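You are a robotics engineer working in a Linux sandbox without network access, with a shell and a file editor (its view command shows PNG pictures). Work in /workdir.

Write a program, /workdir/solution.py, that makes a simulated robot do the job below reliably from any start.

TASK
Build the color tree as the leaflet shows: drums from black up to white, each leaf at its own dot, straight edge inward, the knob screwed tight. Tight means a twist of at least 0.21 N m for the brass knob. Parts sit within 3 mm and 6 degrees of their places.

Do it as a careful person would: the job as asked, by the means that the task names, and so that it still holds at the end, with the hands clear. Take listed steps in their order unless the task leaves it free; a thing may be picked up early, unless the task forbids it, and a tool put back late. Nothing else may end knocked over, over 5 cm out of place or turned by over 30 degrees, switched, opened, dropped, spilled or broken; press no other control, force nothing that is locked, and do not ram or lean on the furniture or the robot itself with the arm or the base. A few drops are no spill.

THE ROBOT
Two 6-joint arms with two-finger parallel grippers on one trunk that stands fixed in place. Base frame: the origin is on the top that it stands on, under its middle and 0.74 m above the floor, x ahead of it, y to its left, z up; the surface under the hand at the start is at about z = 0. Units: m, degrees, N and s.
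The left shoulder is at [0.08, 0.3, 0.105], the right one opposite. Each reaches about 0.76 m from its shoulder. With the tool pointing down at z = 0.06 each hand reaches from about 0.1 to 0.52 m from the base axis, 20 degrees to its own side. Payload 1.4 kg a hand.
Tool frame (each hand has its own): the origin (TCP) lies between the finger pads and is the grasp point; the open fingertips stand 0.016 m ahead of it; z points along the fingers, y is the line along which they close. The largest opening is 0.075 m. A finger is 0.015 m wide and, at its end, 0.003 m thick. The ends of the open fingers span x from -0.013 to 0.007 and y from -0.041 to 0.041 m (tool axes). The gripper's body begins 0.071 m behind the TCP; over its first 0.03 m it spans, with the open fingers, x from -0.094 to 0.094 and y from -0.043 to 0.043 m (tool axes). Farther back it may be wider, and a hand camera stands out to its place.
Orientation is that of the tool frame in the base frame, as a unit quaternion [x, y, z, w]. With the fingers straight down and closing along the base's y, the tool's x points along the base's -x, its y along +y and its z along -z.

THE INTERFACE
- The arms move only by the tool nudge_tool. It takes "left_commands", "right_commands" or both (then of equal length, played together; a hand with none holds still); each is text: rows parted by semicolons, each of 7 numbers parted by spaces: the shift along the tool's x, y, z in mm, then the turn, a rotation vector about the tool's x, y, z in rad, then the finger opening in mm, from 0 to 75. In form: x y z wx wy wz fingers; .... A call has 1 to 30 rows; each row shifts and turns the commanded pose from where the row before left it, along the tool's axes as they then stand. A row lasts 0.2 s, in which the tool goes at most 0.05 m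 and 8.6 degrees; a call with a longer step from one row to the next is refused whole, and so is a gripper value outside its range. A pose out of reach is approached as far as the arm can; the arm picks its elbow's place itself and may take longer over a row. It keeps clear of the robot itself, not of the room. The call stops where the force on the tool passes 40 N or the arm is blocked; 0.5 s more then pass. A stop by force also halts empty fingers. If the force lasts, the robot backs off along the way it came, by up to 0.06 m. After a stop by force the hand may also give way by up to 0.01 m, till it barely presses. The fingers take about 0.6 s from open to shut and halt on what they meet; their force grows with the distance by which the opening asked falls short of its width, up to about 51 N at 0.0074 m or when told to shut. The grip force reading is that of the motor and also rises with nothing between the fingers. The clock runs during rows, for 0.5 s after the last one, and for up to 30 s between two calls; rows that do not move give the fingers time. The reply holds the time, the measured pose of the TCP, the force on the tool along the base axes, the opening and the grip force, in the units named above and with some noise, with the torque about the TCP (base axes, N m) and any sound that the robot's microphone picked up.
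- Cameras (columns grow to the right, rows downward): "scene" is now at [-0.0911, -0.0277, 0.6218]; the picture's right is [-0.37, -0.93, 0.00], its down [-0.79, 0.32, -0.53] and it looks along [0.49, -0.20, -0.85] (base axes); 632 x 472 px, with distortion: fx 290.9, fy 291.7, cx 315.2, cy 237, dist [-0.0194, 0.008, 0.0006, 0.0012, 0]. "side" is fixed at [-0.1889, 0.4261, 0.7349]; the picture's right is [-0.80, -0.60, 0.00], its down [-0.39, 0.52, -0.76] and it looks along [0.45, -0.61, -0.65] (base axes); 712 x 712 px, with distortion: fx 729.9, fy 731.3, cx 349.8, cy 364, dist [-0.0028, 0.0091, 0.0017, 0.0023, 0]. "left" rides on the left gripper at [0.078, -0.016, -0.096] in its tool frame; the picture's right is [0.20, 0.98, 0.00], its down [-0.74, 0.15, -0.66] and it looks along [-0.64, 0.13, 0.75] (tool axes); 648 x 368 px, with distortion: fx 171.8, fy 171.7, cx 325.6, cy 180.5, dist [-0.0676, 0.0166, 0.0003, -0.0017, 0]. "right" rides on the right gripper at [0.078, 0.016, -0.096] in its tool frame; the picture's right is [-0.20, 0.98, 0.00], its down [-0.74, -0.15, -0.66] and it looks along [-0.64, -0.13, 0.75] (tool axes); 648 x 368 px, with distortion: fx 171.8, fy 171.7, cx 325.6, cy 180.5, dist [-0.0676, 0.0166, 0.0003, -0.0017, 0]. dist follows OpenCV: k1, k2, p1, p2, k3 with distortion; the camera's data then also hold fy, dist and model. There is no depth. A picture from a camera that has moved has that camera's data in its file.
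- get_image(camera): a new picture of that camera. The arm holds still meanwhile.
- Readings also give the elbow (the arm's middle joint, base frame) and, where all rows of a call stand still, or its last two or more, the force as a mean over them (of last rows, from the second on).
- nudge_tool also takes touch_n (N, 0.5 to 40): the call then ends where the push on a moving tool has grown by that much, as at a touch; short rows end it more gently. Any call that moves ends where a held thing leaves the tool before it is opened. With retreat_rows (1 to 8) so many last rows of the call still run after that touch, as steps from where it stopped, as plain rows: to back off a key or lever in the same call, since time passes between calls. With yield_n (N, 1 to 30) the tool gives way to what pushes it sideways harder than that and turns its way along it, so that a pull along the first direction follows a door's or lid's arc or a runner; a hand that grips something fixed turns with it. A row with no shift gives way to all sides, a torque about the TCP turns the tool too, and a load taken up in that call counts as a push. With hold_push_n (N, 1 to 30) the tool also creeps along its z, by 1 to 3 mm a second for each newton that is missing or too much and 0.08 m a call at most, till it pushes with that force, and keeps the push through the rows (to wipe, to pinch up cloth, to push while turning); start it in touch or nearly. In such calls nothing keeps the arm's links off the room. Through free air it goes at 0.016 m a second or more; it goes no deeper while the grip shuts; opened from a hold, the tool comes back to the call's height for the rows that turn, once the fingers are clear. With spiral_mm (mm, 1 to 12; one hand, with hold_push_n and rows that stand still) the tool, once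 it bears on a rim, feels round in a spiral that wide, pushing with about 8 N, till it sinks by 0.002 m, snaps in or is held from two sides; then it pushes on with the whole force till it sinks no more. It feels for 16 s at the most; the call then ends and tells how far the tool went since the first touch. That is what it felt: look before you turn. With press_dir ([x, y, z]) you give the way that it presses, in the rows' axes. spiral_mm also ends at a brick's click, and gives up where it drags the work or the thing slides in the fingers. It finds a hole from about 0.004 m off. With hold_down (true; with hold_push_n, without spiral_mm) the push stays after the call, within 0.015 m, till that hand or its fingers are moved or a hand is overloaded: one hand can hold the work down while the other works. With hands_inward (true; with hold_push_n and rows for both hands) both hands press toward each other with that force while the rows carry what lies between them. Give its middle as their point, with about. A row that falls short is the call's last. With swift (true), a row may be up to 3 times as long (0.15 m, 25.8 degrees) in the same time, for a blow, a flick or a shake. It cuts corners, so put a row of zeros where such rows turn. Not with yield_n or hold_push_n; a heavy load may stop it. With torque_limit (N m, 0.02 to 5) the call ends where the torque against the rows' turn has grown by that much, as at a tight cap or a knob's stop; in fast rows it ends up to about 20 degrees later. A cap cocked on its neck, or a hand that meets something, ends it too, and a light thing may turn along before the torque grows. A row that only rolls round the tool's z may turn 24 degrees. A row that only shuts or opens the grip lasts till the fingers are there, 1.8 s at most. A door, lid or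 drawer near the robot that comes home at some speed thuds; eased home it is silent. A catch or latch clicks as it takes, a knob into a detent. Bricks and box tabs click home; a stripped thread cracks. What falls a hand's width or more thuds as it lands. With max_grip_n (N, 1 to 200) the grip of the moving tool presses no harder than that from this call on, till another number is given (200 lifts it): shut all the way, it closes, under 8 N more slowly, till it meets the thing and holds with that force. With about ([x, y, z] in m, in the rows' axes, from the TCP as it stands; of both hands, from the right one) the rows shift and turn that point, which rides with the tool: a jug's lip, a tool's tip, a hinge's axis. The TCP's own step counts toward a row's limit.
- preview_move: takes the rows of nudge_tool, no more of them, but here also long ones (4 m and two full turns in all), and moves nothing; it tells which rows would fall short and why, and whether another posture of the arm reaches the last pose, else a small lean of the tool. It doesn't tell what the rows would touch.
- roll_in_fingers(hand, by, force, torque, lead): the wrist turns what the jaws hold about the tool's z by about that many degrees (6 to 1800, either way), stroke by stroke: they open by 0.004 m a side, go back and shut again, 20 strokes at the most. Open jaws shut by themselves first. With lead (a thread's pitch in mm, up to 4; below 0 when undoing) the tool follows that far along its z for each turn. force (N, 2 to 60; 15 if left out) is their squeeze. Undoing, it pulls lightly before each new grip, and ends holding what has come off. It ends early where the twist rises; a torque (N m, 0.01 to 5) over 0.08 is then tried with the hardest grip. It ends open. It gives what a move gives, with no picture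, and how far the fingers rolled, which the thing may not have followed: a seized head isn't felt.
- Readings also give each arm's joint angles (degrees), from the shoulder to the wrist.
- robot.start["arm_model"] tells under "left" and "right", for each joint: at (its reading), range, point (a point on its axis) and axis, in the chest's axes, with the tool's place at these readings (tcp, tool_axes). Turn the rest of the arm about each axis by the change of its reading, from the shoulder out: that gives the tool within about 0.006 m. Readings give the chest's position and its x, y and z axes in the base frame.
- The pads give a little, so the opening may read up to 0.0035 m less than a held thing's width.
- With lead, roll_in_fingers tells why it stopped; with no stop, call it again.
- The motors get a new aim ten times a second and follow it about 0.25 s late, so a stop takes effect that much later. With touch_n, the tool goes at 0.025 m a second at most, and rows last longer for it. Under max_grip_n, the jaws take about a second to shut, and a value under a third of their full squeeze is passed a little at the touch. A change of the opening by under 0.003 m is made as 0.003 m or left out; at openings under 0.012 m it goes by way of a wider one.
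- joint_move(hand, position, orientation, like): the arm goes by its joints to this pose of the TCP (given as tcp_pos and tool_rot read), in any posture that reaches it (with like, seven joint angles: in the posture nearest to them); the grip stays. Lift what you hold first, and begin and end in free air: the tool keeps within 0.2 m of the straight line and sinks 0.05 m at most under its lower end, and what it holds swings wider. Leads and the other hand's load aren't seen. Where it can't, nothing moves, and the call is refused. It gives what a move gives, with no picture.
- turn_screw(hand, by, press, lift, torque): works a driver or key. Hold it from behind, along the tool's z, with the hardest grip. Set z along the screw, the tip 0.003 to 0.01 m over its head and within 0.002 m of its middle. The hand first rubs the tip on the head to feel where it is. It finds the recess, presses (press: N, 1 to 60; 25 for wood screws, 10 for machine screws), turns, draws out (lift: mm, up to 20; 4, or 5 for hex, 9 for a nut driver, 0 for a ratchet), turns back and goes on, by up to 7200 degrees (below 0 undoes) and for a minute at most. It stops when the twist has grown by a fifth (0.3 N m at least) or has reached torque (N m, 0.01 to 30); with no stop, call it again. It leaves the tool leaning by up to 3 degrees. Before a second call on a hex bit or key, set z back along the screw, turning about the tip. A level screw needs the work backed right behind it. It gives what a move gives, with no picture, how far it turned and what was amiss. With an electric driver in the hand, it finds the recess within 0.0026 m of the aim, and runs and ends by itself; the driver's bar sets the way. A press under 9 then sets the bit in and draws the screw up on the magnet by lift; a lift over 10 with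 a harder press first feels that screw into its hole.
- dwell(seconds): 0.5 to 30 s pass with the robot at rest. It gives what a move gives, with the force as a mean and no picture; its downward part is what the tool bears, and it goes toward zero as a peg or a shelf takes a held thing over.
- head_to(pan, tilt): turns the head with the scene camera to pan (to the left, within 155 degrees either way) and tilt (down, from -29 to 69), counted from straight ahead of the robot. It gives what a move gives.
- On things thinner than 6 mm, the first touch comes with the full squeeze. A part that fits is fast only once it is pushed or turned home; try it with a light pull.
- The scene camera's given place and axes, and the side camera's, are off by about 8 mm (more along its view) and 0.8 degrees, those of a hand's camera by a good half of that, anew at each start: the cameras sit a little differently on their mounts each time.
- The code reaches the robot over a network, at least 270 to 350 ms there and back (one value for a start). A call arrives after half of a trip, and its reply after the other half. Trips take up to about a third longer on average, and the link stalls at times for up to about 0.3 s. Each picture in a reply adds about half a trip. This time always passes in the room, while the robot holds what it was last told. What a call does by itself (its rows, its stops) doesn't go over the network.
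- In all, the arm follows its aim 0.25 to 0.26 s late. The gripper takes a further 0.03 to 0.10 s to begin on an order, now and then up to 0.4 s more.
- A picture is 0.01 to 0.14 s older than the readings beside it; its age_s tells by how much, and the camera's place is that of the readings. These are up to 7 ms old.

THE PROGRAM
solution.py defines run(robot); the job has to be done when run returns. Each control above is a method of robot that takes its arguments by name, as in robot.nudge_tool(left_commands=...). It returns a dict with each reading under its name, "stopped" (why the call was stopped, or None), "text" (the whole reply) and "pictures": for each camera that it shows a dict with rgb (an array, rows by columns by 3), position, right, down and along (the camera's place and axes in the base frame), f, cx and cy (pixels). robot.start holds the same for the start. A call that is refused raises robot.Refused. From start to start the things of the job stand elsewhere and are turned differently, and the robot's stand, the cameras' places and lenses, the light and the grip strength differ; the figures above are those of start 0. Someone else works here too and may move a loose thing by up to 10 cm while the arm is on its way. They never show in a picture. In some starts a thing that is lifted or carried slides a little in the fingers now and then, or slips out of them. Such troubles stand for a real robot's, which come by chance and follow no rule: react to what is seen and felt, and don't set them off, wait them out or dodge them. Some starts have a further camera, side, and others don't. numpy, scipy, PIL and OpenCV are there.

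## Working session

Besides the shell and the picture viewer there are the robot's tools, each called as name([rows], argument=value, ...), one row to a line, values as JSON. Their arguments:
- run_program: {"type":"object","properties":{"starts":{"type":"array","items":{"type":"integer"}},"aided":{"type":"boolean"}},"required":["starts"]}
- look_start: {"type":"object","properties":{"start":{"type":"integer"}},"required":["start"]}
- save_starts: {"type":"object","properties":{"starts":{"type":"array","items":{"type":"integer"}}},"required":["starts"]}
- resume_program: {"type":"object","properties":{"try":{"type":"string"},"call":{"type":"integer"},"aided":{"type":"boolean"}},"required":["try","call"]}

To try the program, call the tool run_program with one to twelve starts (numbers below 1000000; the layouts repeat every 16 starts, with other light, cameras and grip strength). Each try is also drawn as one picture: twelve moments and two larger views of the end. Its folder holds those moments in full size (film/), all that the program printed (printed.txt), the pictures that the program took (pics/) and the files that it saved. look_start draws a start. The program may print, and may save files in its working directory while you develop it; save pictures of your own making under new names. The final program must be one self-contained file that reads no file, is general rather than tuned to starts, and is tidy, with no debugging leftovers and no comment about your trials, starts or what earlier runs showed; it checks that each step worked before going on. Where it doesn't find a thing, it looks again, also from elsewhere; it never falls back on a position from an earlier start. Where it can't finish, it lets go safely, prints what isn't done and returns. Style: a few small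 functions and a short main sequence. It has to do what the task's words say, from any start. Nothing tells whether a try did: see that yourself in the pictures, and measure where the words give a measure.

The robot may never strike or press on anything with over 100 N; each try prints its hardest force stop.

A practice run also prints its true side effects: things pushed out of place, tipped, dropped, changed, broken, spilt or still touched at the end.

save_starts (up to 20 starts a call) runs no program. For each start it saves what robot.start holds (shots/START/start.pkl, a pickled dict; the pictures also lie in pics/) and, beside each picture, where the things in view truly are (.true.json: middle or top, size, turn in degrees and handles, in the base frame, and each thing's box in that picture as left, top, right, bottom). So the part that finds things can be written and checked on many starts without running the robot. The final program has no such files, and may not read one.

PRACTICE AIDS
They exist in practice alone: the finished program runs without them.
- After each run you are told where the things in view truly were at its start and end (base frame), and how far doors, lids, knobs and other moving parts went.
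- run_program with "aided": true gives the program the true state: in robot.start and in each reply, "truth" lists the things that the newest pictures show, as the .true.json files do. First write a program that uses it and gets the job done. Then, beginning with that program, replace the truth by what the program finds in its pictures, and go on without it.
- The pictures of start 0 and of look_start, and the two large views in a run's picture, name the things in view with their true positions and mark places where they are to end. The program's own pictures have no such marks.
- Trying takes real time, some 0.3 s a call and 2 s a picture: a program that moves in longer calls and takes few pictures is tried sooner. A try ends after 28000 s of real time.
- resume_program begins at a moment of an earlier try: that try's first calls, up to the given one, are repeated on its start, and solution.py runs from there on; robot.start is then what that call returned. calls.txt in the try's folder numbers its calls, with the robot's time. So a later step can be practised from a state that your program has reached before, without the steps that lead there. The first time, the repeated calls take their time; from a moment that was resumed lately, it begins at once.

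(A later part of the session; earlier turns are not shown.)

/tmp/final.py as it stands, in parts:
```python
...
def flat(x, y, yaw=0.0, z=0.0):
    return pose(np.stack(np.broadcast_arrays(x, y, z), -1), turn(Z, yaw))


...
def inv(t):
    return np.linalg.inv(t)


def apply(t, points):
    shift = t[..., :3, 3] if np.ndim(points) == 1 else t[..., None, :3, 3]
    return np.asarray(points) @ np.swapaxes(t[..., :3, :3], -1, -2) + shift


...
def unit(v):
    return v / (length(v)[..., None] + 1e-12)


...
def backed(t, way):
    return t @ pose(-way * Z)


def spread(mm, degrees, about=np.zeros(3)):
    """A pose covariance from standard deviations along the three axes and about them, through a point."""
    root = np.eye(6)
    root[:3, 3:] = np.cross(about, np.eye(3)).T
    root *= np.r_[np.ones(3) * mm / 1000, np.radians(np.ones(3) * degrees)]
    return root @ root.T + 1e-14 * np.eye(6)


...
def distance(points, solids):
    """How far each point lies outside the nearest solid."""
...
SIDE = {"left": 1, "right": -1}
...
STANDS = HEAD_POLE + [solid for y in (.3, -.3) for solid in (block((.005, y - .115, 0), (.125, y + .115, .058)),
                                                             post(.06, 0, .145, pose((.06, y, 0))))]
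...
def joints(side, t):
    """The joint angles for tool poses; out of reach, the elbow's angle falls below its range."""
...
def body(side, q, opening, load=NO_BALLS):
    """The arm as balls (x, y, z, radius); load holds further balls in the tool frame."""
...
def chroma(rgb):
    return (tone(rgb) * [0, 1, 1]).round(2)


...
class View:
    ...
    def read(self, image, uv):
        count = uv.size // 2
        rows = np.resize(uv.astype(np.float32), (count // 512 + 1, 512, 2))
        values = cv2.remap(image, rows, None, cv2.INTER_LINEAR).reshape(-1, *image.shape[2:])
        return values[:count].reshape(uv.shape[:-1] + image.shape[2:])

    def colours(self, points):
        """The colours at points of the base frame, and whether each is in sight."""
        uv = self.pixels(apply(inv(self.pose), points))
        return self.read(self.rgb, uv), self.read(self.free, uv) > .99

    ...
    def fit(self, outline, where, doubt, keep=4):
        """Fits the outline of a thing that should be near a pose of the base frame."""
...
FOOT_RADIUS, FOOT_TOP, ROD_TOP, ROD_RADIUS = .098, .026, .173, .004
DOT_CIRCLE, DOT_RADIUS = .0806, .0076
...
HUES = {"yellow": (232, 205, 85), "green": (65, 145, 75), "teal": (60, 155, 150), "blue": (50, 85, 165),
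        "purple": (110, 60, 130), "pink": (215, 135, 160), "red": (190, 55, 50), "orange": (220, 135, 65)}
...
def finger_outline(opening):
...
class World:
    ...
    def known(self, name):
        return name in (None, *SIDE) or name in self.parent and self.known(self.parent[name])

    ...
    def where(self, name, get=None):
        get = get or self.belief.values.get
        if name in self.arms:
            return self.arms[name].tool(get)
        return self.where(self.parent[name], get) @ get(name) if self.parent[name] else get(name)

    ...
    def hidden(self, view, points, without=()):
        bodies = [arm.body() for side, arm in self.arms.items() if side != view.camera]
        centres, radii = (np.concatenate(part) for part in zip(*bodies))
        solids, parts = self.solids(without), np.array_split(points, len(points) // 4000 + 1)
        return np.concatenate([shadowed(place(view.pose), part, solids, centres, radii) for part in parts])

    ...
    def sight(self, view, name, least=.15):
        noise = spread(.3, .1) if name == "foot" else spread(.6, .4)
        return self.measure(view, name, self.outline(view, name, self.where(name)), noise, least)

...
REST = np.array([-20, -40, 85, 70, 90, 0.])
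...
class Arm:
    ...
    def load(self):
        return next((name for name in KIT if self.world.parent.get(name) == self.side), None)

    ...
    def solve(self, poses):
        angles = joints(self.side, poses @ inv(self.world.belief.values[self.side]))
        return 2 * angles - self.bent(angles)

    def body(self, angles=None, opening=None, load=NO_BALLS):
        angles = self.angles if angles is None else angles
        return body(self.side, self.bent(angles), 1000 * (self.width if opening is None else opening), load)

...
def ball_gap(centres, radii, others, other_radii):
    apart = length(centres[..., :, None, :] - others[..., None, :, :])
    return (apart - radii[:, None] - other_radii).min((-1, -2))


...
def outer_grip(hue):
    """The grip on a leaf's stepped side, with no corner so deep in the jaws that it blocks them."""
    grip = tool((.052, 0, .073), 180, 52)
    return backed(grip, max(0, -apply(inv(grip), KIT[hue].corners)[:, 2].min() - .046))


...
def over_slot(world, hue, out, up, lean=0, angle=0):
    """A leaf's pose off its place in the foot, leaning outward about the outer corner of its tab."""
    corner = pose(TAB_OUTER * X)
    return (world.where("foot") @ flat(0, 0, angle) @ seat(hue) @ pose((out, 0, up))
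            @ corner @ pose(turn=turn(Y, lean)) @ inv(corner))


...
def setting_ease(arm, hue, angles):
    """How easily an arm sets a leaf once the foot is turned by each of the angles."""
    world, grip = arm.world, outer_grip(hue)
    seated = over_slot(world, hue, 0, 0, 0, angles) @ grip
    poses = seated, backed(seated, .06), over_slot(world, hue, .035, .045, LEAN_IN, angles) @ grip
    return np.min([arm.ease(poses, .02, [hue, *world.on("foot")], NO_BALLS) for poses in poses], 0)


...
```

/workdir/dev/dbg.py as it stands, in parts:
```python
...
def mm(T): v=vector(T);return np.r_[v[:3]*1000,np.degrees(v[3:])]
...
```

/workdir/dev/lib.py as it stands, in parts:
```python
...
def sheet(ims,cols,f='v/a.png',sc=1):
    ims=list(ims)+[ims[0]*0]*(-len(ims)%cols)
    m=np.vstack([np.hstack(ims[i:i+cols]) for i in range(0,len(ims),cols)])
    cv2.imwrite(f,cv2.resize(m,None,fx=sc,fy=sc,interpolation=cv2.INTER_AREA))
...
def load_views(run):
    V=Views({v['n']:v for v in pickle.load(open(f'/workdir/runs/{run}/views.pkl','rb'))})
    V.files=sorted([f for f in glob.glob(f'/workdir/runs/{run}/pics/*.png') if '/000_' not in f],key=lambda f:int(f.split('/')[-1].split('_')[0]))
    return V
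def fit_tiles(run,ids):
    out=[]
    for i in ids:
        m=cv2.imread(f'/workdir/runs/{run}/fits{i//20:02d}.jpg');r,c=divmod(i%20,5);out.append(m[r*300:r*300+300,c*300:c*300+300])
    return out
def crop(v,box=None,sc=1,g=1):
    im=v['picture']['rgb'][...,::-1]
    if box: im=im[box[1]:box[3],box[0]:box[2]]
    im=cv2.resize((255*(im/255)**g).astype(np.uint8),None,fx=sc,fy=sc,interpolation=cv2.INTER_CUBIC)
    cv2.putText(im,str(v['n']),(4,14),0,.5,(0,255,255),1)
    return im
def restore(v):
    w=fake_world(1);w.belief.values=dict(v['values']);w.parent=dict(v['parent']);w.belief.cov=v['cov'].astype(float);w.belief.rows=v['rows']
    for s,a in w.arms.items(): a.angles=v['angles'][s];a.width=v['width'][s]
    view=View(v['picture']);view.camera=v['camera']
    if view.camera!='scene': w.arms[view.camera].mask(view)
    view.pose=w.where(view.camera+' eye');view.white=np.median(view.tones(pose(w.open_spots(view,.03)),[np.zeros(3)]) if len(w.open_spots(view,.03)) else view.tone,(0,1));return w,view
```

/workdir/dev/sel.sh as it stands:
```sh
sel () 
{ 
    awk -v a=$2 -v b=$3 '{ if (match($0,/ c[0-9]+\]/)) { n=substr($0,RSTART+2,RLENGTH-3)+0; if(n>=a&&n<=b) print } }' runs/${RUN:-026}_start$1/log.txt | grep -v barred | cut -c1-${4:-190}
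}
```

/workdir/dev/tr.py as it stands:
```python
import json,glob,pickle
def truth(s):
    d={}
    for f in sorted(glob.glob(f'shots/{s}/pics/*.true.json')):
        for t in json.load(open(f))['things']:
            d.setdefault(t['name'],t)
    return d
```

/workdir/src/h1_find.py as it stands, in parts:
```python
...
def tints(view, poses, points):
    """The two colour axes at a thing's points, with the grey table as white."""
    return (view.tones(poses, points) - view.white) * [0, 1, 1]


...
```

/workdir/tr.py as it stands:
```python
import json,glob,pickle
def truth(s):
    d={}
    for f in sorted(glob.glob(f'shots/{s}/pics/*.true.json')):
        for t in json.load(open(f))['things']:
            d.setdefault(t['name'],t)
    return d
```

```bash
cd /workdir; grep -n "foot" runs/032_start121/log.txt | cut -c1-190 | head -50
```

```text
5:[9s c5]   find foot 0.26 next -9.00 [373.5 -84.3   0. ] -95.000
6:[9s c5]   fit #0 1 s foot 0.53/176  inn [  0.4 -12.3  15.   -0.1  -0.2  -1.8]  vs truth [ 0.3 -2.6 14.5] [-0.1 -0.2  0.1] tilt 0
26:[24s c7]   fit #10 2 l foot 0.41/176  inn [ 6.4  0.2  1.9 -0.5 -1.1 -0.1]  vs truth [ 3.7 -8.5  1.4] [-0.5 -1.1  0.1] tilt 0
27:[24s c7] expect foot 0.408
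30:[31s c9]   fit #12 3 l foot 0.47/176  inn [ 2.5 -2.7 -1.8 -0.4 -0.5  0.1]  vs truth [-0.1 -3.2 -2.3] [-0.4 -0.5  0.3] tilt 0
31:[31s c9] expect foot 0.474
35:[40s c12]   fit #14 4 l foot 0.37/176  inn [ 0.6 -2.4 -5.4 -0.1  0.3 -0.2]  vs truth [-1.1  0.4 -5.9] [-0.2  0.2  0.2] tilt 0
36:[40s c12] expect foot 0.367
40:[49s c15]   fit #16 5 l foot 0.44/176  inn [-0.4 -0.4  0.9 -0.2  0.  -0. ]  vs truth [-0.3  2.   0.4] [-0.3 -0.1  0.3] tilt 0
41:[49s c15] expect foot 0.438
44:[56s c17]   fit #18 6 l foot 0.42/176  inn [-0.9 -0.3 -1.2 -0.1 -0.  -0. ]  vs truth [-0.3  2.4 -1.7] [-0.2 -0.1  0.3] tilt 0
45:[56s c17] expect foot 0.419
49:[66s c20]   fit #20 7 r foot 0.53/148  inn [ 10.1 -20.3  -4.3  -2.2  -0.9   2.6]  vs truth [-21.6  -5.8  -4.7] [-2.4 -1.   3. ] tilt 0
50:[66s c20] expect foot 0.533
53:[72s c22]   fit #22 8 r foot 0.39/176  inn [ 1.  -3.  -5.1 -1.3  0.7 -0.2]  vs truth [-1.7  2.3 -5.6] [-1.5  0.6  0.4] tilt 0
54:[72s c22] expect foot 0.390
58:[81s c25]   fit #24 9 r foot 0.44/176  inn [ 0.4  1.6 -0.6 -0.1  0.2  0. ]  vs truth [ 2.7  2.1 -1.1] [-0.2  0.1  0.7] tilt 0
59:[81s c25] expect foot 0.442
62:[89s c27]   fit #26 10 r foot 0.45/176  inn [ 0.9  0.6  0.3 -0.1  0.1 -0.2]  vs truth [ 1.9  1.8 -0.2] [-0.3 -0.   0.4] tilt 0
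63:[89s c27] expect foot 0.446
66:[93s c29]   fit #28 11 r foot 0.42/176  inn [-1.   0.3  0.6  0.1  0.1  0.1]  vs truth [1.7 3.8 0.1] [-0.1  0.   0.8] tilt 0
67:[93s c29] expect foot 0.416
132:[188s c66]   fit #41 26 l foot 0.43/88  inn [ 0.3  0.9  0.9  0.2 -0.1  0.1]  vs truth [1.9 2.9 0.4] [-0.1 -0.2  0.8] tilt 0
133:[188s c66] expect foot 0.425
136:[192s c68]   fit #43 27 l foot 0.38/91  inn [ 0.4 -0.5 -0.  -0.  -0.1  0. ]  vs truth [ 0.4  2.9 -0.4] [-0.3 -0.2  0.8] tilt 0
137:[192s c68] expect foot 0.378
164:[230s c85]   fit #50 33 l foot 0.41/82  inn [ 0.7  0.1  0.6  0.  -0.1 -0. ]  vs truth [0.9 2.6 0.2] [-0.2 -0.2  0.7] tilt 0
166:[230s c85] expect foot 0.425
169:[234s c87]   fit #53 34 l foot 0.45/87  inn [ 0.7 -0.4 -0.  -0.1 -0.1  0. ]  vs truth [ 0.4  2.7 -0.4] [-0.3 -0.2  0.8] tilt 0
171:[234s c87] expect foot 0.439
198:[276s c104]   fit #61 40 l foot 0.46/68  inn [-0.1  0.7  0.8  0.  -0.1  0.1]  vs truth [1.6 3.7 0.3] [-0.2 -0.2  0.9] tilt 0
200:[276s c104] expect foot 0.429
203:[279s c106]   fit #64 41 l foot 0.45/65  inn [-0.2 -0.  -0.2 -0.   0.   0.1]  vs truth [ 0.9  3.8 -0.7] [-0.3 -0.1  0.8] tilt 0
205:[279s c106] expect foot 0.413
231:[324s c124]   fit #72 47 r foot 0.55/91  inn [-0.6 -0.1 -0.1 -0.   0.1 -0. ]  vs truth [ 0.8  4.2 -0.6] [-0.3  0.   0.7] tilt 0
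233:[324s c124] expect foot 0.477
236:[328s c126]   fit #75 48 r foot 0.56/101  inn [-0.1  0.  -0.1 -0.  -0.   0. ]  vs truth [ 0.8  3.7 -0.7] [-0.3 -0.1  0.8] tilt 0
238:[328s c126] expect foot 0.508
251:[347s c134]   fit #79 50 r foot 0.40/66  inn [ 1.1  1.1  0.   0.  -0.2  0.1]  vs truth [ 1.7  2.3 -0.5] [-0.2 -0.3  0.9] tilt 0
253:[347s c134] expect foot 0.374
269:[382s c145]   fit #81 51 r foot 0.40/56  inn [-6.8  7.9  0.3  0.1  0.2  4. ]  vs truth [-0.3  5.6 -0.2] [ 0.   0.2 45.7] tilt 0
271:[382s c145] expect foot 0.448
323:[449s c175]   fit #107 64 l foot 0.36/142  inn [-1.2 -1.7  1.6 -0.1  0.2 -0.3]  vs truth [1.5 3.6 1.1] [-0.2  0.2 45.6] tilt 0
325:[449s c175] expect foot 0.372
328:[454s c177]   fit #110 65 l foot 0.32/137  inn [-0.5 -0.1  0.4  0.1  0.1 -0. ]  vs truth [ 1.3  4.5 -0.1] [ 0.   0.2 45.7] tilt 0
330:[454s c177] expect foot 0.333
333:[457s c179]   fit #113 66 l foot 0.32/138  inn [-0.2  0.1  0.4  0.   0.2 -0.1]  vs truth [ 1.4  4.7 -0.1] [-0.   0.2 45.6] tilt 0
335:[457s c179] expect foot 0.317
350:[482s c188]   fit #115 67 l foot 0.36/143  inn [-1.6 -1.   0.9 -0.   0.1 -0.2]  vs truth [0.8 3.1 0.4] [-0.1  0.1 45.5] tilt 0
353:[482s c188] expect foot 0.375
```

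```bash
cd /workdir; grep -v "^\[[0-9]*s c[0-9]*\]  *\(left\|right\) at" runs/032_start113/log.txt | cut -c1-190 | head -110
```

```text
[9s c5]   find foot 0.44 next -9.00 [370.3  12.1   0. ] 169.000
[9s c5]   fit #0 1 s foot 0.53/176  inn [ 0.6  1.6  3.  -0.1  0.4 -1.3]  vs truth [  8.4 -10.4   2.5] [-0.1  0.4 -0.7] tilt 0
[9s c5]   find leaflet 0.31 next 0.10 [546.   1.   0.] -4.000
[9s c5]   fit #1 1 s leaflet 0.27/40  inn [ 0.  -0.4  0.  -0.  -0.  -0. ] 
[9s c5]   find first holder 0.15 next 0.13 [ 448.  -221.7    0. ] -3.000
[9s c5]   fit #2 1 s first holder 0.39/60  inn [ 1.9  2.   0.2 -0.  -0.   0.8] 
[9s c5]   find second holder 0.14 next -0.18 [376. 240.   0.] 0.000
[9s c5]   fit #3 1 s second holder 0.42/57  inn [ 0.9  0.6 -0.4 -0.1 -0.   0.6] 
[9s c5]   find disc 0.15 next -0.38 [267. 301.   0.] -140.000
[9s c5]   fit #4 1 s disc 0.51/60  inn [ 0.   0.4  0.  -0.  -0.   0. ]  vs truth [ 11.3 -11.3   0. ]  tilt 0
[9s c5]   find knob 0.13 next -0.36 [ 315. -182.    0.] 156.000
[9s c5]   fit #5 1 s knob 0.47/50  inn [ 2.  -0.7 -0.3 -0.   0.  -0. ]  vs truth [ 0.5 -7.5 -0.3]  tilt 0
[9s c5]   find black 0.37 next 0.31 [195. 112.   0.] -159.000
[9s c5]   fit #6 1 s black 0.53/68  inn [ 0.   0.1 -0.7  0.   0.1 -0. ]  vs truth [-36.  267.9  -1.2]  tilt 0
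[9s c5]   find dark grey 0.31 next 0.29 [ 147. -224.    0.] 137.000
[9s c5]   fit #7 1 s dark grey 0.49/66  inn [ 1.  -0.6  0.4  0.  -0.  -0. ]  vs truth [ -80.4 -415.9    0.4]  tilt 0
[9s c5]   find light grey 0.28 next 0.19 [ 231. -161.    0.] 153.000
[9s c5]   fit #8 1 s light grey 0.36/68  inn [-1.1  0.5 -0.9 -0.1  0.1 -0. ]  vs truth [86.8 57.1 -0.9]  tilt 0
[9s c5]   find white 0.21 next -0.15 [234. 184.   0.] -150.000
[9s c5]   fit #9 1 s white 0.37/66  inn [-1.2  0.9 -0.5  0.1  0.1  0. ]  vs truth [47.4 63.8 -1. ]  tilt 0
[25s c7]   fit #10 2 l foot 0.52/176  inn [-19.7 -27.2 -13.4   0.5  -4.9  -0.5]  vs truth [-28.4  10.4 -13.9] [ 0.4 -4.9 -1.2] tilt 0
[25s c7] expect foot 0.521
[25s c7]   fit #11 2 l left 0.26/60  inn [ 0.8  0.2  3.6  0.3 -0.1 -0.2] 
[31s c9]   fit #12 3 l foot 0.41/176  inn [-16.   15.9   5.2   1.2   0.8  -0.9]  vs truth [-20.4 -26.1   4.7] [ 1.2  0.8 -2.1] tilt 0
[31s c9] expect foot 0.409
[31s c9]   fit #13 3 l left 0.06/60 BAD inn [ 0.  -0.2 -0.3 -0.  -0.  -0. ] 
[40s c12]   fit #14 4 l foot 0.43/153  inn [  4.9 -10.4   0.5   0.8  -1.7  -0.2]  vs truth [-30.5 -14.3  -0.1] [ 0.9 -1.7 -1.7] tilt 0
[40s c12] expect foot 0.433
[40s c12]   fit #15 4 l left 0.10/60 BAD inn [ 0.  -0.1  0.2  0.  -0.  -0. ] 
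[47s c14]   fit #16 5 l foot 0.31/176  inn [-3.1 -0.  -2.   0.4 -0.5  0. ]  vs truth [-24.3 -22.3  -2.6] [ 0.5 -0.5 -1.6] tilt 0
[47s c14] expect foot 0.305
[47s c14]   fit #17 5 l left 0.05/60 BAD inn [-0.  -0.1 -0.1 -0.   0.  -0. ] 
[52s c16]   fit #18 6 l foot 0.51/176  inn [ 6.6  2.4  3.6 -0.8 -0.1 -0.4]  vs truth [-31.5 -21.7   3. ] [-0.7 -0.1 -2.2] tilt 0
[52s c16] expect foot 0.512
[52s c16]   fit #19 6 l left 0.13/60 BAD inn [-0.3 -0.1  0.2  0.   0.  -0. ] 
[63s c19]   fit #20 7 r foot 0.46/168  inn [ -6.9 -11.9 -12.1   1.1  -2.2   3.7]  vs truth [ -8.5  -8.8 -12.7] [ 1.2 -2.2  1.4] tilt 0
[63s c19] expect foot 0.463
[63s c19]   fit #21 7 r right 0.54/60  inn [ 4.9 -2.3 -0.6  0.3  0.1 -0. ] 
[69s c21]   fit #22 8 r foot 0.46/176  inn [-8.  -4.  16.6 -1.   0.9  0.7]  vs truth [-2.  -9.8 16. ] [-0.9  0.9 -0.4] tilt 0
[69s c21] expect foot 0.456
[69s c21]   fit #23 8 r right 0.59/60  inn [ 0.  -0.4 -0.2  0.  -0.  -0.1] 
[77s c24]   fit #24 9 r foot 0.36/176  inn [ 3.8 -1.7 -1.6  0.6 -0.8  0. ]  vs truth [-6.1  0.3 -2.2] [ 0.7 -0.8  0. ] tilt 0
[77s c24] expect foot 0.358
[77s c24]   fit #25 9 r right 0.61/60  inn [ 0.2 -0.1 -0.4  0.1 -0.  -0. ] 
[84s c26]   fit #26 10 r foot 0.40/176  inn [-0.   0.3  0.1 -0.1 -0.2 -0.1]  vs truth [-0.6 -0.6 -0.5] [-0.1 -0.2  0.3] tilt 0
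[84s c26] expect foot 0.403
[84s c26]   fit #27 10 r right 0.52/60  inn [-0.  -0.2 -0.   0.  -0.  -0. ] 
[91s c28]   fit #28 11 r foot 0.24/176  inn [ 1.1  0.  -1.3  0.1 -0.1  0. ]  vs truth [-1.6  0.1 -1.9] [ 0.2 -0.1  0.5] tilt 0
[91s c28] expect foot 0.244
[91s c28]   fit #29 11 r right 0.35/60  inn [ 0.1  0.   0.1  0.  -0.  -0. ] 
[103s c32]   fit #30 13 r first holder 0.13/58 BAD inn [ 0.3  0.7 -0.1  0.   0.   0.2] 
[103s c32] TROUBLE the first holder is not where it was
[103s c33]   find first holder 0.07 next -0.21 [ 455.8 -215.3    0. ] -6.000
[103s c33]   fit #31 14 r first holder 0.14/48 BAD inn [-1.6  0.5 -0.  -0.  -0.   1. ] 
[115s c37]   fit #32 16 r first holder 0.16/45  inn [-0.8  1.4 -0.  -0.   0.   1.4] 
[124s c40]   fit #33 17 l second holder 0.11/54 BAD inn [ 0.6  0.6  0.1 -0.   0.   0. ] 
[124s c40] TROUBLE the second holder is not where it was
[124s c41]   find second holder -0.02 next -0.06 [252.  690.3   0. ] -3.000
[124s c42]   find second holder 0.06 next 0.01 [424.  249.7   0. ] 3.000
[124s c42]   fit #34 19 s second holder 0.29/42  inn [ 0.5  2.  -0.1 -0.  -0.  -0.2] 
[138s c46]   fit #35 21 r first holder 0.13/57 BAD inn [-0.2  0.3 -0.3 -0.   0.   0.4] 
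[138s c46] TROUBLE the first holder is not where it was
[138s c47]   find first holder 0.31 next -0.18 [ 456. -208.    0.] 0.000
[138s c47]   fit #36 22 r first holder 0.36/55  inn [-0.9  0.1 -0.5 -0.   0.   0. ] 
[149s c51]   fit #37 24 r first holder 0.38/56  inn [-1.9  0.3 -1.2 -0.2 -0.   0.1] 
[158s c54]   fit #38 25 l second holder 0.14/57 BAD inn [ 0.3 -0.6  0.1 -0.  -0.   0. ] 
[158s c54] TROUBLE the second holder is not where it was
[158s c55]   find second holder 0.22 next 0.03 [372.  249.7   0. ] 3.000
[158s c55]   fit #39 26 l second holder 0.44/46  inn [-2.1  1.8 -0.6  0.1 -0.  -1.3] 
[170s c59]   fit #40 28 r first holder 0.42/54  inn [-0.8  0.9 -1.1 -0.1 -0.   0.1] 
[179s c62]   fit #41 29 l second holder 0.41/47  inn [ 0.3  1.  -0.8  0.1  0.   0. ] 
[179s c62] votes [[ 57.   0.   0. 110.  65.  43.  71.  99.]
 [ 72.   0.   0.   0.   1. 122. 167. 134.]
 [120.  10.  29.   6.   0.   8.  91. 214.]
 [ 57.  21. 149.  32.   1.   3.  21.  78.]
 [ 71.  79.   8.   4.   1.   7.  41.  96.]
 [ 62.   4.   2.   4.   1.  43. 103.  94.]
 [ 57.   0.   0.   0. 141.  33.  60.  98.]
 [203.   0.   0.   0.   0.   9.  40. 164.]]
[179s c62] surveyed [ 29.  72. 276. 120.  53.  38.  72.  48.  74. 163. 181.  55. 175.  64. 168.]
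[179s c62] carry black 2.000 left 40 -63.444
[187s c64] twin black 0.154 0.158
[187s c64]   fit #42 30 l black 0.16/66 BAD inn [ 2.5 -2.8 -1.6 -0.  -0.1 -0. ]  vs truth [53.3  8.8 -2.1]  tilt 0
[187s c64] expect black 0.157
[187s c64] TROUBLE the black drum is not where it was
[187s c65]   find black 0.20 next -0.13 [ 231. -152.    0.] 106.000
[187s c65]   fit #43 31 l black 0.54/66  inn [-3.9  2.3  0.   0.   0.   0. ]  vs truth [-1.1 -0.4 -0.5]  tilt 0
[187s c65] carry black 1.950 left 40 -89.572
[193s c67] twin black 0.547 0.409
[193s c67]   fit #44 32 l black 0.55/67  inn [ 2.8  0.3  0.7  0.1  0.2 -0. ]  vs truth [-2.2  2.5  0.2]  tilt 0
[193s c67] expect black 0.551
[197s c69] twin black 0.568 0.421
[197s c69]   fit #45 33 l black 0.57/67  inn [ 1.2 -0.8  0.3  0.2  0.2 -0. ]  vs truth [-1.5  3.4 -0.2]  tilt 0
[197s c69] expect black 0.566
[201s c71]   fit #46 34 l black 0.50/67  inn [0.8 1.8 0.2 0.1 0.2 0. ]  vs truth [-3.4  3.5 -0.3]  tilt 0
[201s c71] expect black 0.503
[206s c73] hold black 0.037
[206s c74]   fit #47 35 l black 0.22/42  inn [ 0.1 -0.3  0.3 -0.1 -0.3  0. ]  vs truth [ 5.2  3.4 -0.2]  tilt 0
[214s c77]   fit #48 36 l foot 0.57/76  inn [ 1.4  1.  -0.8  0.  -0.2 -0.2]  vs truth [-1.8 -0.6 -1.4] [ 0.1 -0.2  0.2] tilt 0
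[214s c77] expect foot 0.574
[214s c77]   fit #49 36 l black 0.26/42  inn [-0.1 -0.5  0.7 -0.1  1.2  0.1]  vs truth [ 4.   4.4 -1.3]  tilt 0
[218s c79]   fit #50 37 l foot 0.56/88  inn [ 0.2  0.6  0.1  0.   0.1 -0.2]  vs truth [ 0.2 -0.9 -0.5] [0.1 0.  0.1] tilt 0
[218s c79] expect foot 0.560
[218s c79]   fit #51 37 l black 0.23/42  inn [-0.2 -0.1  0.1 -0.1  0.   0. ]  vs truth [ 5.6  3.9 -1.5]  tilt 1
[225s c81] onto black [ -0.9   0.5 171.2   1.3  -0.2 154.2]
[225s c81] missed rod black [ -0.9   0.5 171.2]
[228s c83]   fit #52 38 l foot 0.56/81  inn [-0.   0.2 -0.4  0.1  0.1 -0. ]  vs truth [ 0.7 -0.6 -0.9] [0.1 0.  0.2] tilt 0
[228s c83] expect foot 0.564
[228s c83]   fit #53 38 l black 0.26/42  inn [-2.1 -0.1  0.  -0.1  0.3  0. ]  vs truth [ 3.4  5.6 -1.4]  tilt 1
[232s c85]   fit #54 39 l foot 0.56/86  inn [-0.3  0.1 -0.2  0.   0.  -0. ]  vs truth [ 0.9 -0.6 -0.8] [ 0.1 -0.   0.2] tilt 0
```

```bash
cd /workdir; ls -l --time-style=full-iso runs/032_start11{2,3,4}/log.txt runs/032_start123/log.txt runs/032_start123/film.png | cut -c25-; . dev/sel.sh; echo; RUN=032 sel 121 128 146 190 | head -40; echo; grep -n "TROUBLE\|next \|meeting\|  ? " runs/032_start120/log.txt | tail -22 | cut -c1-200
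```

```text
  151257 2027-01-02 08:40:53.388460026 +0000 runs/032_start112/log.txt
  102505 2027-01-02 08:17:14.390125800 +0000 runs/032_start113/log.txt
   18976 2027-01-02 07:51:28.346103323 +0000 runs/032_start114/log.txt
 1571916 1970-01-01 00:00:00.000000000 +0000 runs/032_start123/film.png
  151962 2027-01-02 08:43:57.891824343 +0000 runs/032_start123/log.txt

[335s c128]      right at [360. -87. 185.] err [1.5 1.4 0.4] 0.4 F [-0.4 -0.3 -0.1] M [0.0, -0.02, 0.02] w 0.036 58.600
[335s c128] onto white [ -0.   -0.1 163.2  -0.4  -0.1 132.8]
[337s c129]      right at [360. -86. 139.] err [ 0.8  0.9 -0.6] 0.6 F [1.4 1.4 0.9] M [-0.02, 0.02, -0.01] w 0.036 59.300
[337s c129] low white [359. -79. 141.]
[339s c130]      right at [360. -86. 139.] err [ 0.8  1.3 -0.9] 0.5 F [1.2 0.5 0.8] M [-0.03, 0.04, 0.01] w 0.051 0.200
[341s c131]      right at [360. -86. 214.] err [0.1 0.  2.3] 1.2 F [-0.9 -0.3 -1.7] M [0.04, -0.01, 0.01] w 0.051 0.100
[341s c132]   fit #78 49 r white 0.49/59  inn [-0.6 -0.9 -1.1  0.1 -0.1 -0. ]  vs truth [ 0.4  4.4 -1.6]  tilt 0
[341s c132] next blue left 128
[341s c132] stroke right 35 -27.590 128.000 [361.7 -77.5  -0.   -0.3   0.1 -96.2]
[347s c133]      right at [356. -82. 198.] err [0.5 0.3 1.4] 0.3 F [-0.2 -0.6 -0.1] M [0.02, -0.01, 0.03] w 0.030 0.100
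[347s c134]   fit #79 50 r foot 0.40/66  inn [ 1.1  1.1  0.   0.  -0.2  0.1]  vs truth [ 1.7  2.3 -0.5] [-0.2 -0.3  0.9] tilt 0
[347s c134]   fit #80 50 r white 0.34/58  inn [-0.1  0.2 -0.7  0.  -0.1 -0. ]  vs truth [ 1.3  4.  -1.7]  tilt 0
[347s c134] expect foot 0.374
[351s c135]      right at [355. -84. 166.] err [-0.4 -0.  -0.8] 0.2 F [ 0.6 -0.4 -0.1] M [0.0, -0.01, 0.0] w 0.030 0.000
[352s c136]      right at [356. -83. 166.] err [ 0.2  0.9 -0.4] 0.1 F [-0.1  0.7  0.1] M [-0.03, 0.01, 0.0] w 0.007 58.900
[357s c137]      right at [353. -82. 170.] err [-15.4   1.3 -36.3] 8.5 F [  0.4  -0.3 -13.7] M [0.04, 0.04, 0.01] w 0.007 59.300
[357s c137] lift 10 [-2.6  2.   2.9]
[360s c138]      right at [355. -81. 172.] err [-15.9   2.  -41.6] 9.5 F [  0.6   1.2 -13.8] M [0.03, 0.07, -0.03] w 0.007 59.000
[360s c138] lift 12.120 [-0.7  2.7  4.2]
[363s c139]      right at [355. -81. 176.] err [-17.7   2.  -43. ] 9.9 F [  0.3  -0.3 -14.4] M [0.02, 0.1, 0.01] w 0.007 59.400
[363s c139] lift 13.862 [-0.7  2.5  8.4]
[370s c140]      right at [383. -70. 232.] err [ 1.   0.4 -2.5] 6.5 F [-0.3  0.  -0.4] M [-0.01, 0.0, 0.0] w 0.000 39.100
[370s c140]   ! right [] stopped in row 29 (right hand): the held thing left the tool; the comm
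[370s c140] swung [13.6 23.8 63.2]
[377s c141]      right at [369. -90. 171.] err [1.5 1.2 2. ] 1.2 F [-1.2 -0.4 -1.7] M [0.03, -0.07, 0.03] w 0.000 39.500
[378s c142]      right at [370. -91. 171.] err [1.5 1.  0.1] 0.3 F [-0.6 -0.2  0.1] M [-0.03, 0.0, 0.01] w 0.000 39.600
[380s c143]      right at [384. -88. 173.] err [15.2  4.3  2.1] 3.7 F [ 2.7  1.2 -0.7] M [0.0, -0.02, -0.03] w 0.030 0.000
[382s c144]      right at [384. -88. 204.] err [ 0.5 -0.3  0.8] 0.7 F [1.2 0.  0.7] M [0.0, -0.02, 0.01] w 0.030 0.100
[382s c145]   fit #81 51 r foot 0.40/56  inn [-6.8  7.9  0.3  0.1  0.2  4. ]  vs truth [-0.3  5.6 -0.2] [ 0.   0.2 45.7] tilt 0
[382s c145]   fit #82 51 r white 0.49/59  inn [ 0.8  0.1 -0.9 -0.2  0.3  0.1]  vs truth [ 1.6  5.9 -2.2]  tilt 0
[382s c145] expect foot 0.448
[382s c145] turned 128.000 13.862 [-6.7  4.5 -0. ] 35.848 [0.358, -0.084, 0.087, -10.0, 0]
[382s c145] next blue left 0
[388s c146]      right at [ 248. -344.  160.] err [-0.7 -0.1 -1.4] 0.3 F [-0.1  0.4  0.1] M [-0.03, 0.01, -0.01] w 0.027 0.100

550:[739s c290] next yellow left 0
574:[761s c299] meeting 44 1.000 0.041
595:[805s c317] next yellow left 0
596:[805s c317] meeting 15 0.984 0.038
662:[882s c350] next purple left -172
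693:[930s c363] next purple left 0
716:[957s c374] meeting 59 1.000 0.040
736:[997s c391] next purple left 0
738:[999s c392] meeting 25 1.000 0.025
808:[1077s c425] next red right 0
826:[1099s c434] meeting 74 1.000 0.016
881:[1162s c462] TROUBLE the right arm cannot get there
883:[1164s c463] next red right 0
918:[1182s c473] TROUBLE the right arm cannot get there
920:[1184s c474] next red right 0
955:[1202s c484] TROUBLE the right arm cannot get there
957:[1204s c485] next red right 0
992:[1222s c495] TROUBLE the right arm cannot get there
994:[1223s c496] next red right 0
1029:[1242s c506] TROUBLE the right arm cannot get there
1031:[1243s c507] next red right 0
1068:[1264s c518] TROUBLE the right arm cannot get there
```

```bash
cd /workdir; cat > dev/t75.py <<'E'
from lib import *
V=load_views('032_start113')
ims=[crop(V[n],(170,120,500,368),2) for n in (2,3,4,7)]
sheet(ims,2,'v/a.png')
sheet(fit_tiles('032_start113',[11,13,15,17,19,21,23,47]),4,'v/b.png')
E
python3 dev/t75.py
```

```text
(no output)
```

View /workdir/v/a.png

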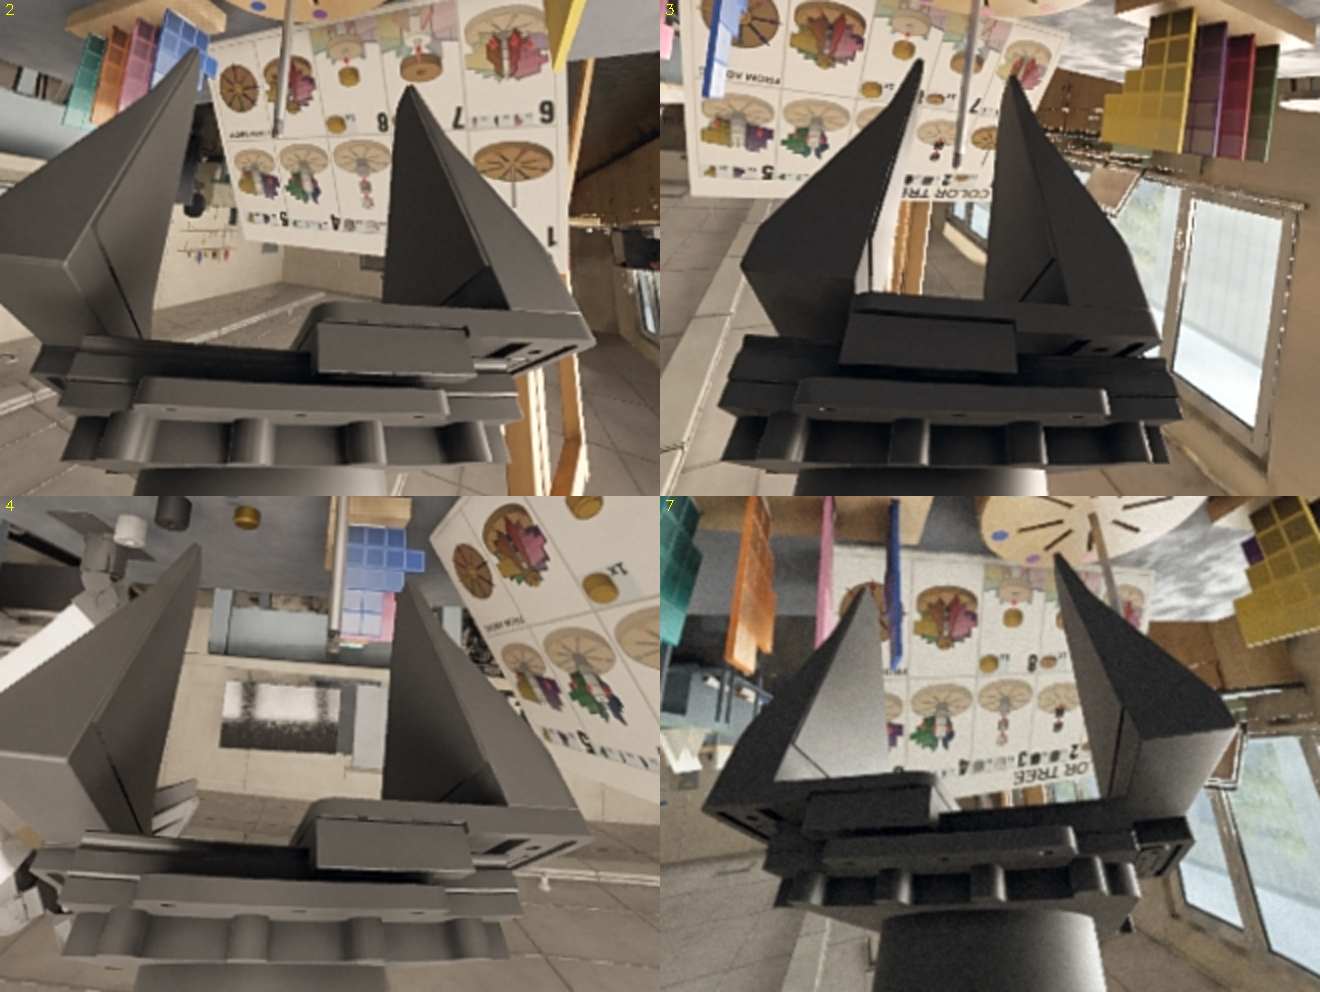

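View /workdir/v/b.png

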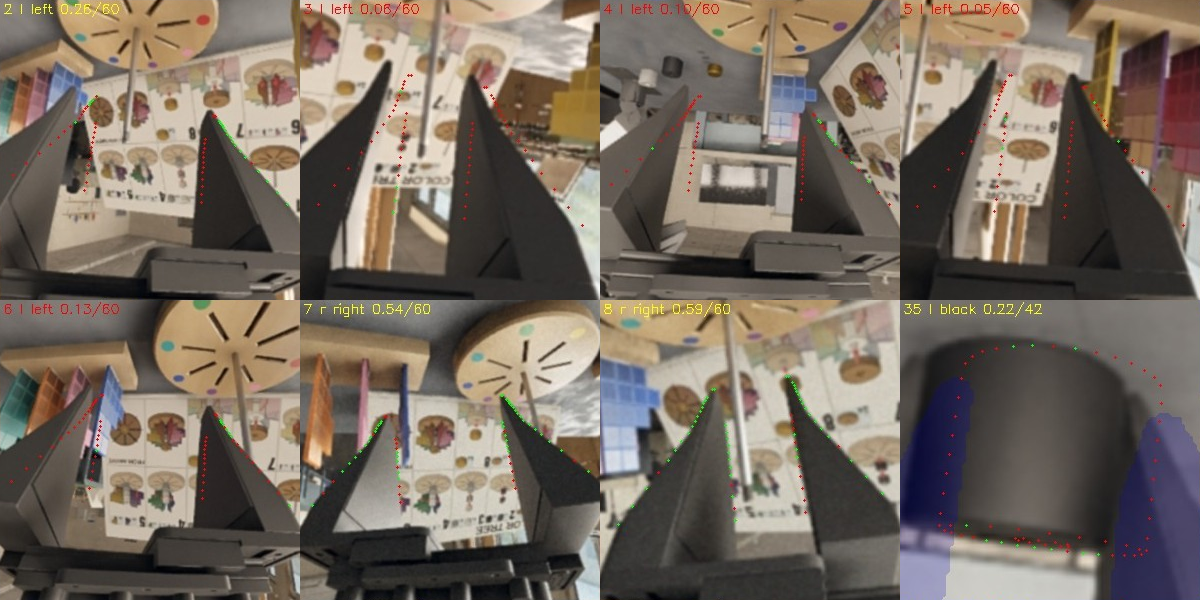

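```bash
cd /workdir; sed -n '858,884p' runs/032_start120/log.txt | grep -v " fit " | cut -c1-170; python3 - <<'E'
import pickle
R=pickle.load(open('/workdir/runs/032_start120/replies.pkl','rb'))
for r in R:
    if 'out of reach' in r['text']: print(r['n'],[l for l in r['text'].split('\n') if 'out of reach' in l][0][:260])
E
```

```text
[1153s c457]      right at [ 156. -146.  115.] err [ 0.6 -0.   0.3] 0.3 F [-1.1 -1.1 -0.6] M [0.0, 0.01, -0.03] w 0.003 51.900
[1153s c458] expect foot 0.420
[1157s c459]      right at [ 167. -143.  106.] err [ 0.8 -1.  -0.6] 0.3 F [-0.4 -0.3 -1.3] M [-0.03, 0.01, -0.02] w 0.003 51.700
[1157s c460] expect foot 0.400
[1160s c461]      right at [ 165. -141.  106.] err [-0.8  0.9 -0.3] 0.3 F [ 1.   0.1 -0.6] M [-0.02, 0.0, -0.03] w 0.003 52.100
[1162s c462]      right at [ 165. -142.   99.] err [0.2 1.4 2.8] 0.4 F [-0.7  0.7  1. ] M [0.01, -0.03, 0.01] w 0.003 52.300
[1162s c462] TROUBLE the right arm cannot get there
[1164s c463]      right at [ 165. -143.  128.] err [-0.3 -1.1 -5.5] 0.3 F [ 1.8 -1.4 -1.3] M [0.01, -0.01, 0.0] w 0.003 52.000
[1164s c463] next red right 0
[1168s c464]      right at [ 133. -158.  129.] err [-0.7 -1.8 -3.8] 0.4 F [ 0.8  0.4 -1.5] M [-0.02, 0.01, 0.02] w 0.003 52.600
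462 right hand out of reach, approached as far as the arm can: row 5 (row 5: the arm would meet the robot's body; short by 0.004 m and 1.0 degrees)
473 right hand out of reach, approached as far as the arm can: row 5 (row 5: the arm would meet the robot's body; short by 0.004 m and 1.0 degrees)
484 right hand out of reach, approached as far as the arm can: row 5 (row 5: the arm would meet the robot's body; short by 0.005 m and 1.0 degrees)
495 right hand out of reach, approached as far as the arm can: row 5 (row 5: the arm would meet the robot's body; short by 0.005 m and 1.0 degrees)
506 right hand out of reach, approached as far as the arm can: row 5 (row 5: the arm would meet the robot's body; short by 0.004 m and 1.0 degrees)
518 right hand out of reach, approached as far as the arm can: row 4 (row 4: the arm would meet the robot's body; short by 0.004 m and 1.0 degrees)
```

```bash
cd /workdir; cat > dev/t76.py <<'E'
from lib import *
import re
M=[]
for f in sorted(glob.glob('runs/03[02]_start*/log.txt')+glob.glob('runs/02[56]_start*/log.txt')):
    t=open(f).read()
    for s in SIDE:
        m=[float(x) for x in re.findall(r' %s %s (\d\.\d\d)/'%(s[0],s),t)][:5]
        if m: M.append((max(m),m[0],sorted(m)[-2],f[5:18],s,m))
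M.sort();print(len(M));[print(x[3:]) for x in M[:10]];print('first',sorted(x[1] for x in M)[:20])
V=load_views('032_start113')
for n in (2,3,4,5,6):
    w,view=restore(V[n]);arm=w.arms['left'];view.free[2:-2,2:-2]=1
    m0=V[1]['values']['left eye'];view.pose=m0
    for sd in (5.7,8):
        f=view.fit(finger_outline(arm.width),np.eye(4),spread(sd,.64))
        print(n,sd,round(f.match,2),mm(inv(m0)@inv(f.seen)),'belief',mm(inv(m0)@V[n]['values']['left eye']))
E
python3 dev/t76.py 2>&1 | head -40
```

```text
92
('032_start113/', 'left', [0.26, 0.06, 0.1, 0.05, 0.13])
('025_start78/l', 'right', [0.31, 0.44, 0.42, 0.33, 0.47])
('026_start90/l', 'left', [0.44, 0.51, 0.44, 0.5, 0.39])
('030_start90/l', 'left', [0.45, 0.52, 0.48, 0.52, 0.35])
('030_start104/', 'left', [0.51, 0.52, 0.38, 0.45, 0.46])
('030_start107/', 'right', [0.51, 0.52, 0.25, 0.42, 0.5])
('026_start88/l', 'left', [0.53, 0.51, 0.42, 0.46, 0.52])
('032_start116/', 'left', [0.36, 0.54, 0.53, 0.42, 0.55])
('026_start85/l', 'left', [0.41, 0.54, 0.34, 0.55, 0.46])
('026_start94/l', 'right', [0.49, 0.55, 0.49, 0.42, 0.42])
first [0.26, 0.31, 0.36, 0.39, 0.41, 0.41, 0.41, 0.42, 0.44, 0.44, 0.44, 0.45, 0.47, 0.47, 0.48, 0.48, 0.48, 0.48, 0.49, 0.49]
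2 5.7 0.6 [ 2.16 -0.65 12.5  -0.12  0.14  0.23] belief [-0.  0.  0.  0.  0. -0.]
2 8 0.61 [ 2.1  -0.82 12.73 -0.15  0.18  0.26] belief [-0.  0.  0.  0.  0. -0.]
3 5.7 0.55 [ 2.43 -0.62 11.11 -0.23  0.03  0.32] belief [-6.34 -3.48 -5.55 -0.3   0.22  0.47]
3 8 0.57 [ 2.22 -0.8  11.9  -0.21  0.14  0.32] belief [-6.34 -3.48 -5.55 -0.3   0.22  0.47]
4 5.7 0.52 [ 2.31 -0.94 12.26 -0.37  0.06  0.2 ] belief [-8.73 -8.12  0.97 -1.58  1.58  0.85]
4 8 0.52 [ 2.26 -0.99 12.38 -0.38  0.08  0.18] belief [-8.73 -8.12  0.97 -1.58  1.58  0.85]
5 5.7 0.48 [ 2.27 -0.27 10.11 -0.11  0.08  0.18] belief [-9.95 -8.6   5.62 -1.16  2.55  0.94]
5 8 0.52 [ 2.38 -0.43 10.95 -0.12  0.05  0.18] belief [-9.95 -8.6   5.62 -1.16  2.55  0.94]
6 5.7 0.53 [ 2.42 -0.25 12.23 -0.01  0.04  0.23] belief [-9.39 -8.55  5.51 -1.27  2.38  0.81]
6 8 0.55 [ 2.37 -0.42 12.44 -0.04  0.06  0.24] belief [-9.39 -8.55  5.51 -1.27  2.38  0.81]
```

```bash
cd /workdir; cat > dev/t77.py <<'E'
from lib import *
V=load_views('032_start120');R=pickle.load(open('runs/032_start120/replies.pkl','rb'))
ns=[n for n,v in V.items() if v['parent'].get('red')=='right'];w,view=restore(V[ns[5]]);arm=w.arms['right'];w.arms['left'].angles=REST
print('held',mm(inv(outer_grip('red'))@inv(w.belief.values['red'])),'ease',setting_ease(arm,'red',np.array([-8,0,8])))
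def parts(q):
    c,r=arm.body(q);stout=r+.012*(r>.025)
    return np.array([(distance(c,STANDS)-stout)[8:].min(),ball_gap(c[13:],stout[13:],c[2:5],r[2:5])])*1000,q.round()
r=[r for r in R if r['n']==462][0];print('barred at',*parts(joints('right',r['read'])))
g=outer_grip('red')
for name,T in dict(seated=over_slot(w,'red',0,0)@g,backed=backed(over_slot(w,'red',0,0)@g,.06),hover=over_slot(w,'red',.035,.045,8)@g,corner=over_slot(w,'red',-.002,.011,8)@g).items(): print(name,*parts(arm.solve(T)))
E
python3 dev/t77.py 2>&1 | head -20
```

```text
held [-1.7   0.07 -2.3   0.06 -2.26 -0.06] ease [ 0.23 -1.58 -3.42]
barred at [-1.32 53.3 ] [ 96. -53. 154.  44. 147.  50.]
seated [ 8.42 66.46] [ 81. -49. 152.  40. 131.  41.]
backed [12.51 49.24] [104. -46. 141.  70. 142.  69.]
hover [12.43 41.29] [113. -44. 142.  76. 151.  82.]
corner [-0.6  55.02] [ 93. -53. 154.  43. 144.  48.]
```

```bash
cd /workdir; cat > dev/t78.py <<'E'
from lib import *
def dot_votes(world, view):
    foot = world.where("foot")
    dots = apply(flat(0, 0, np.arange(0, 360, 45)), np.array([DOT_CIRCLE, 0, FOOT_TOP + .0005]))
    shown = view.colours(apply(foot, dots))[1] & ~world.hidden(view, apply(foot, dots), ["foot"])
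    tint = unit(tints(view, foot[None], dots)[0])
    hues = unit(chroma(list(HUES.values())))
    return np.array([(tint * np.roll(hues, k, 0)).sum(1) @ shown for k in range(8)]),shown.sum()
for run in sys.argv[1:]:
    V=load_views(run);out=[]
    import re
    ns=sorted({int(x) for x in re.findall(r'fit #\d+ (\d+) [lr] foot',open(f'runs/{run}/log.txt').read())})
    for n in ns[10::2]:
        if n+1 not in V: continue
        v=V[n];v['values']=dict(v['values'])
        w,view=restore(v)
        if not w.known('foot'): continue
        w.sight(view,'foot');s,k=dot_votes(w,view);out.append((s[1:].max()-s[0],k))
    o=np.array(out);print(run,len(o),'other-own',np.sort(o[:,0])[[0,len(o)//2,-3,-2,-1]],'dots',np.percentile(o[:,1],[0,50,100]))
E
timeout 500 python3 dev/t78.py 032_start121 032_start112 032_start115 032_start118 032_start122 032_start123 2>&1 | head
```

```text
032_start121 26 other-own [-1.26  0.17  1.34  1.38  1.52] dots [0. 3. 7.]
032_start112 31 other-own [-1.91 -0.27  0.    0.    0.  ] dots [0. 3. 7.]
032_start115 28 other-own [-2.47 -0.33  0.    0.    0.  ] dots [0. 3. 7.]
032_start118 29 other-own [-1.92 -0.18  0.    0.03  0.07] dots [0. 3. 7.]
032_start122 28 other-own [-2.1  -0.49  0.    0.    0.  ] dots [0. 3. 7.]
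032_start123 30 other-own [-2.26 -0.2   0.24  0.32  3.36] dots [0.  3.5 7. ]
```

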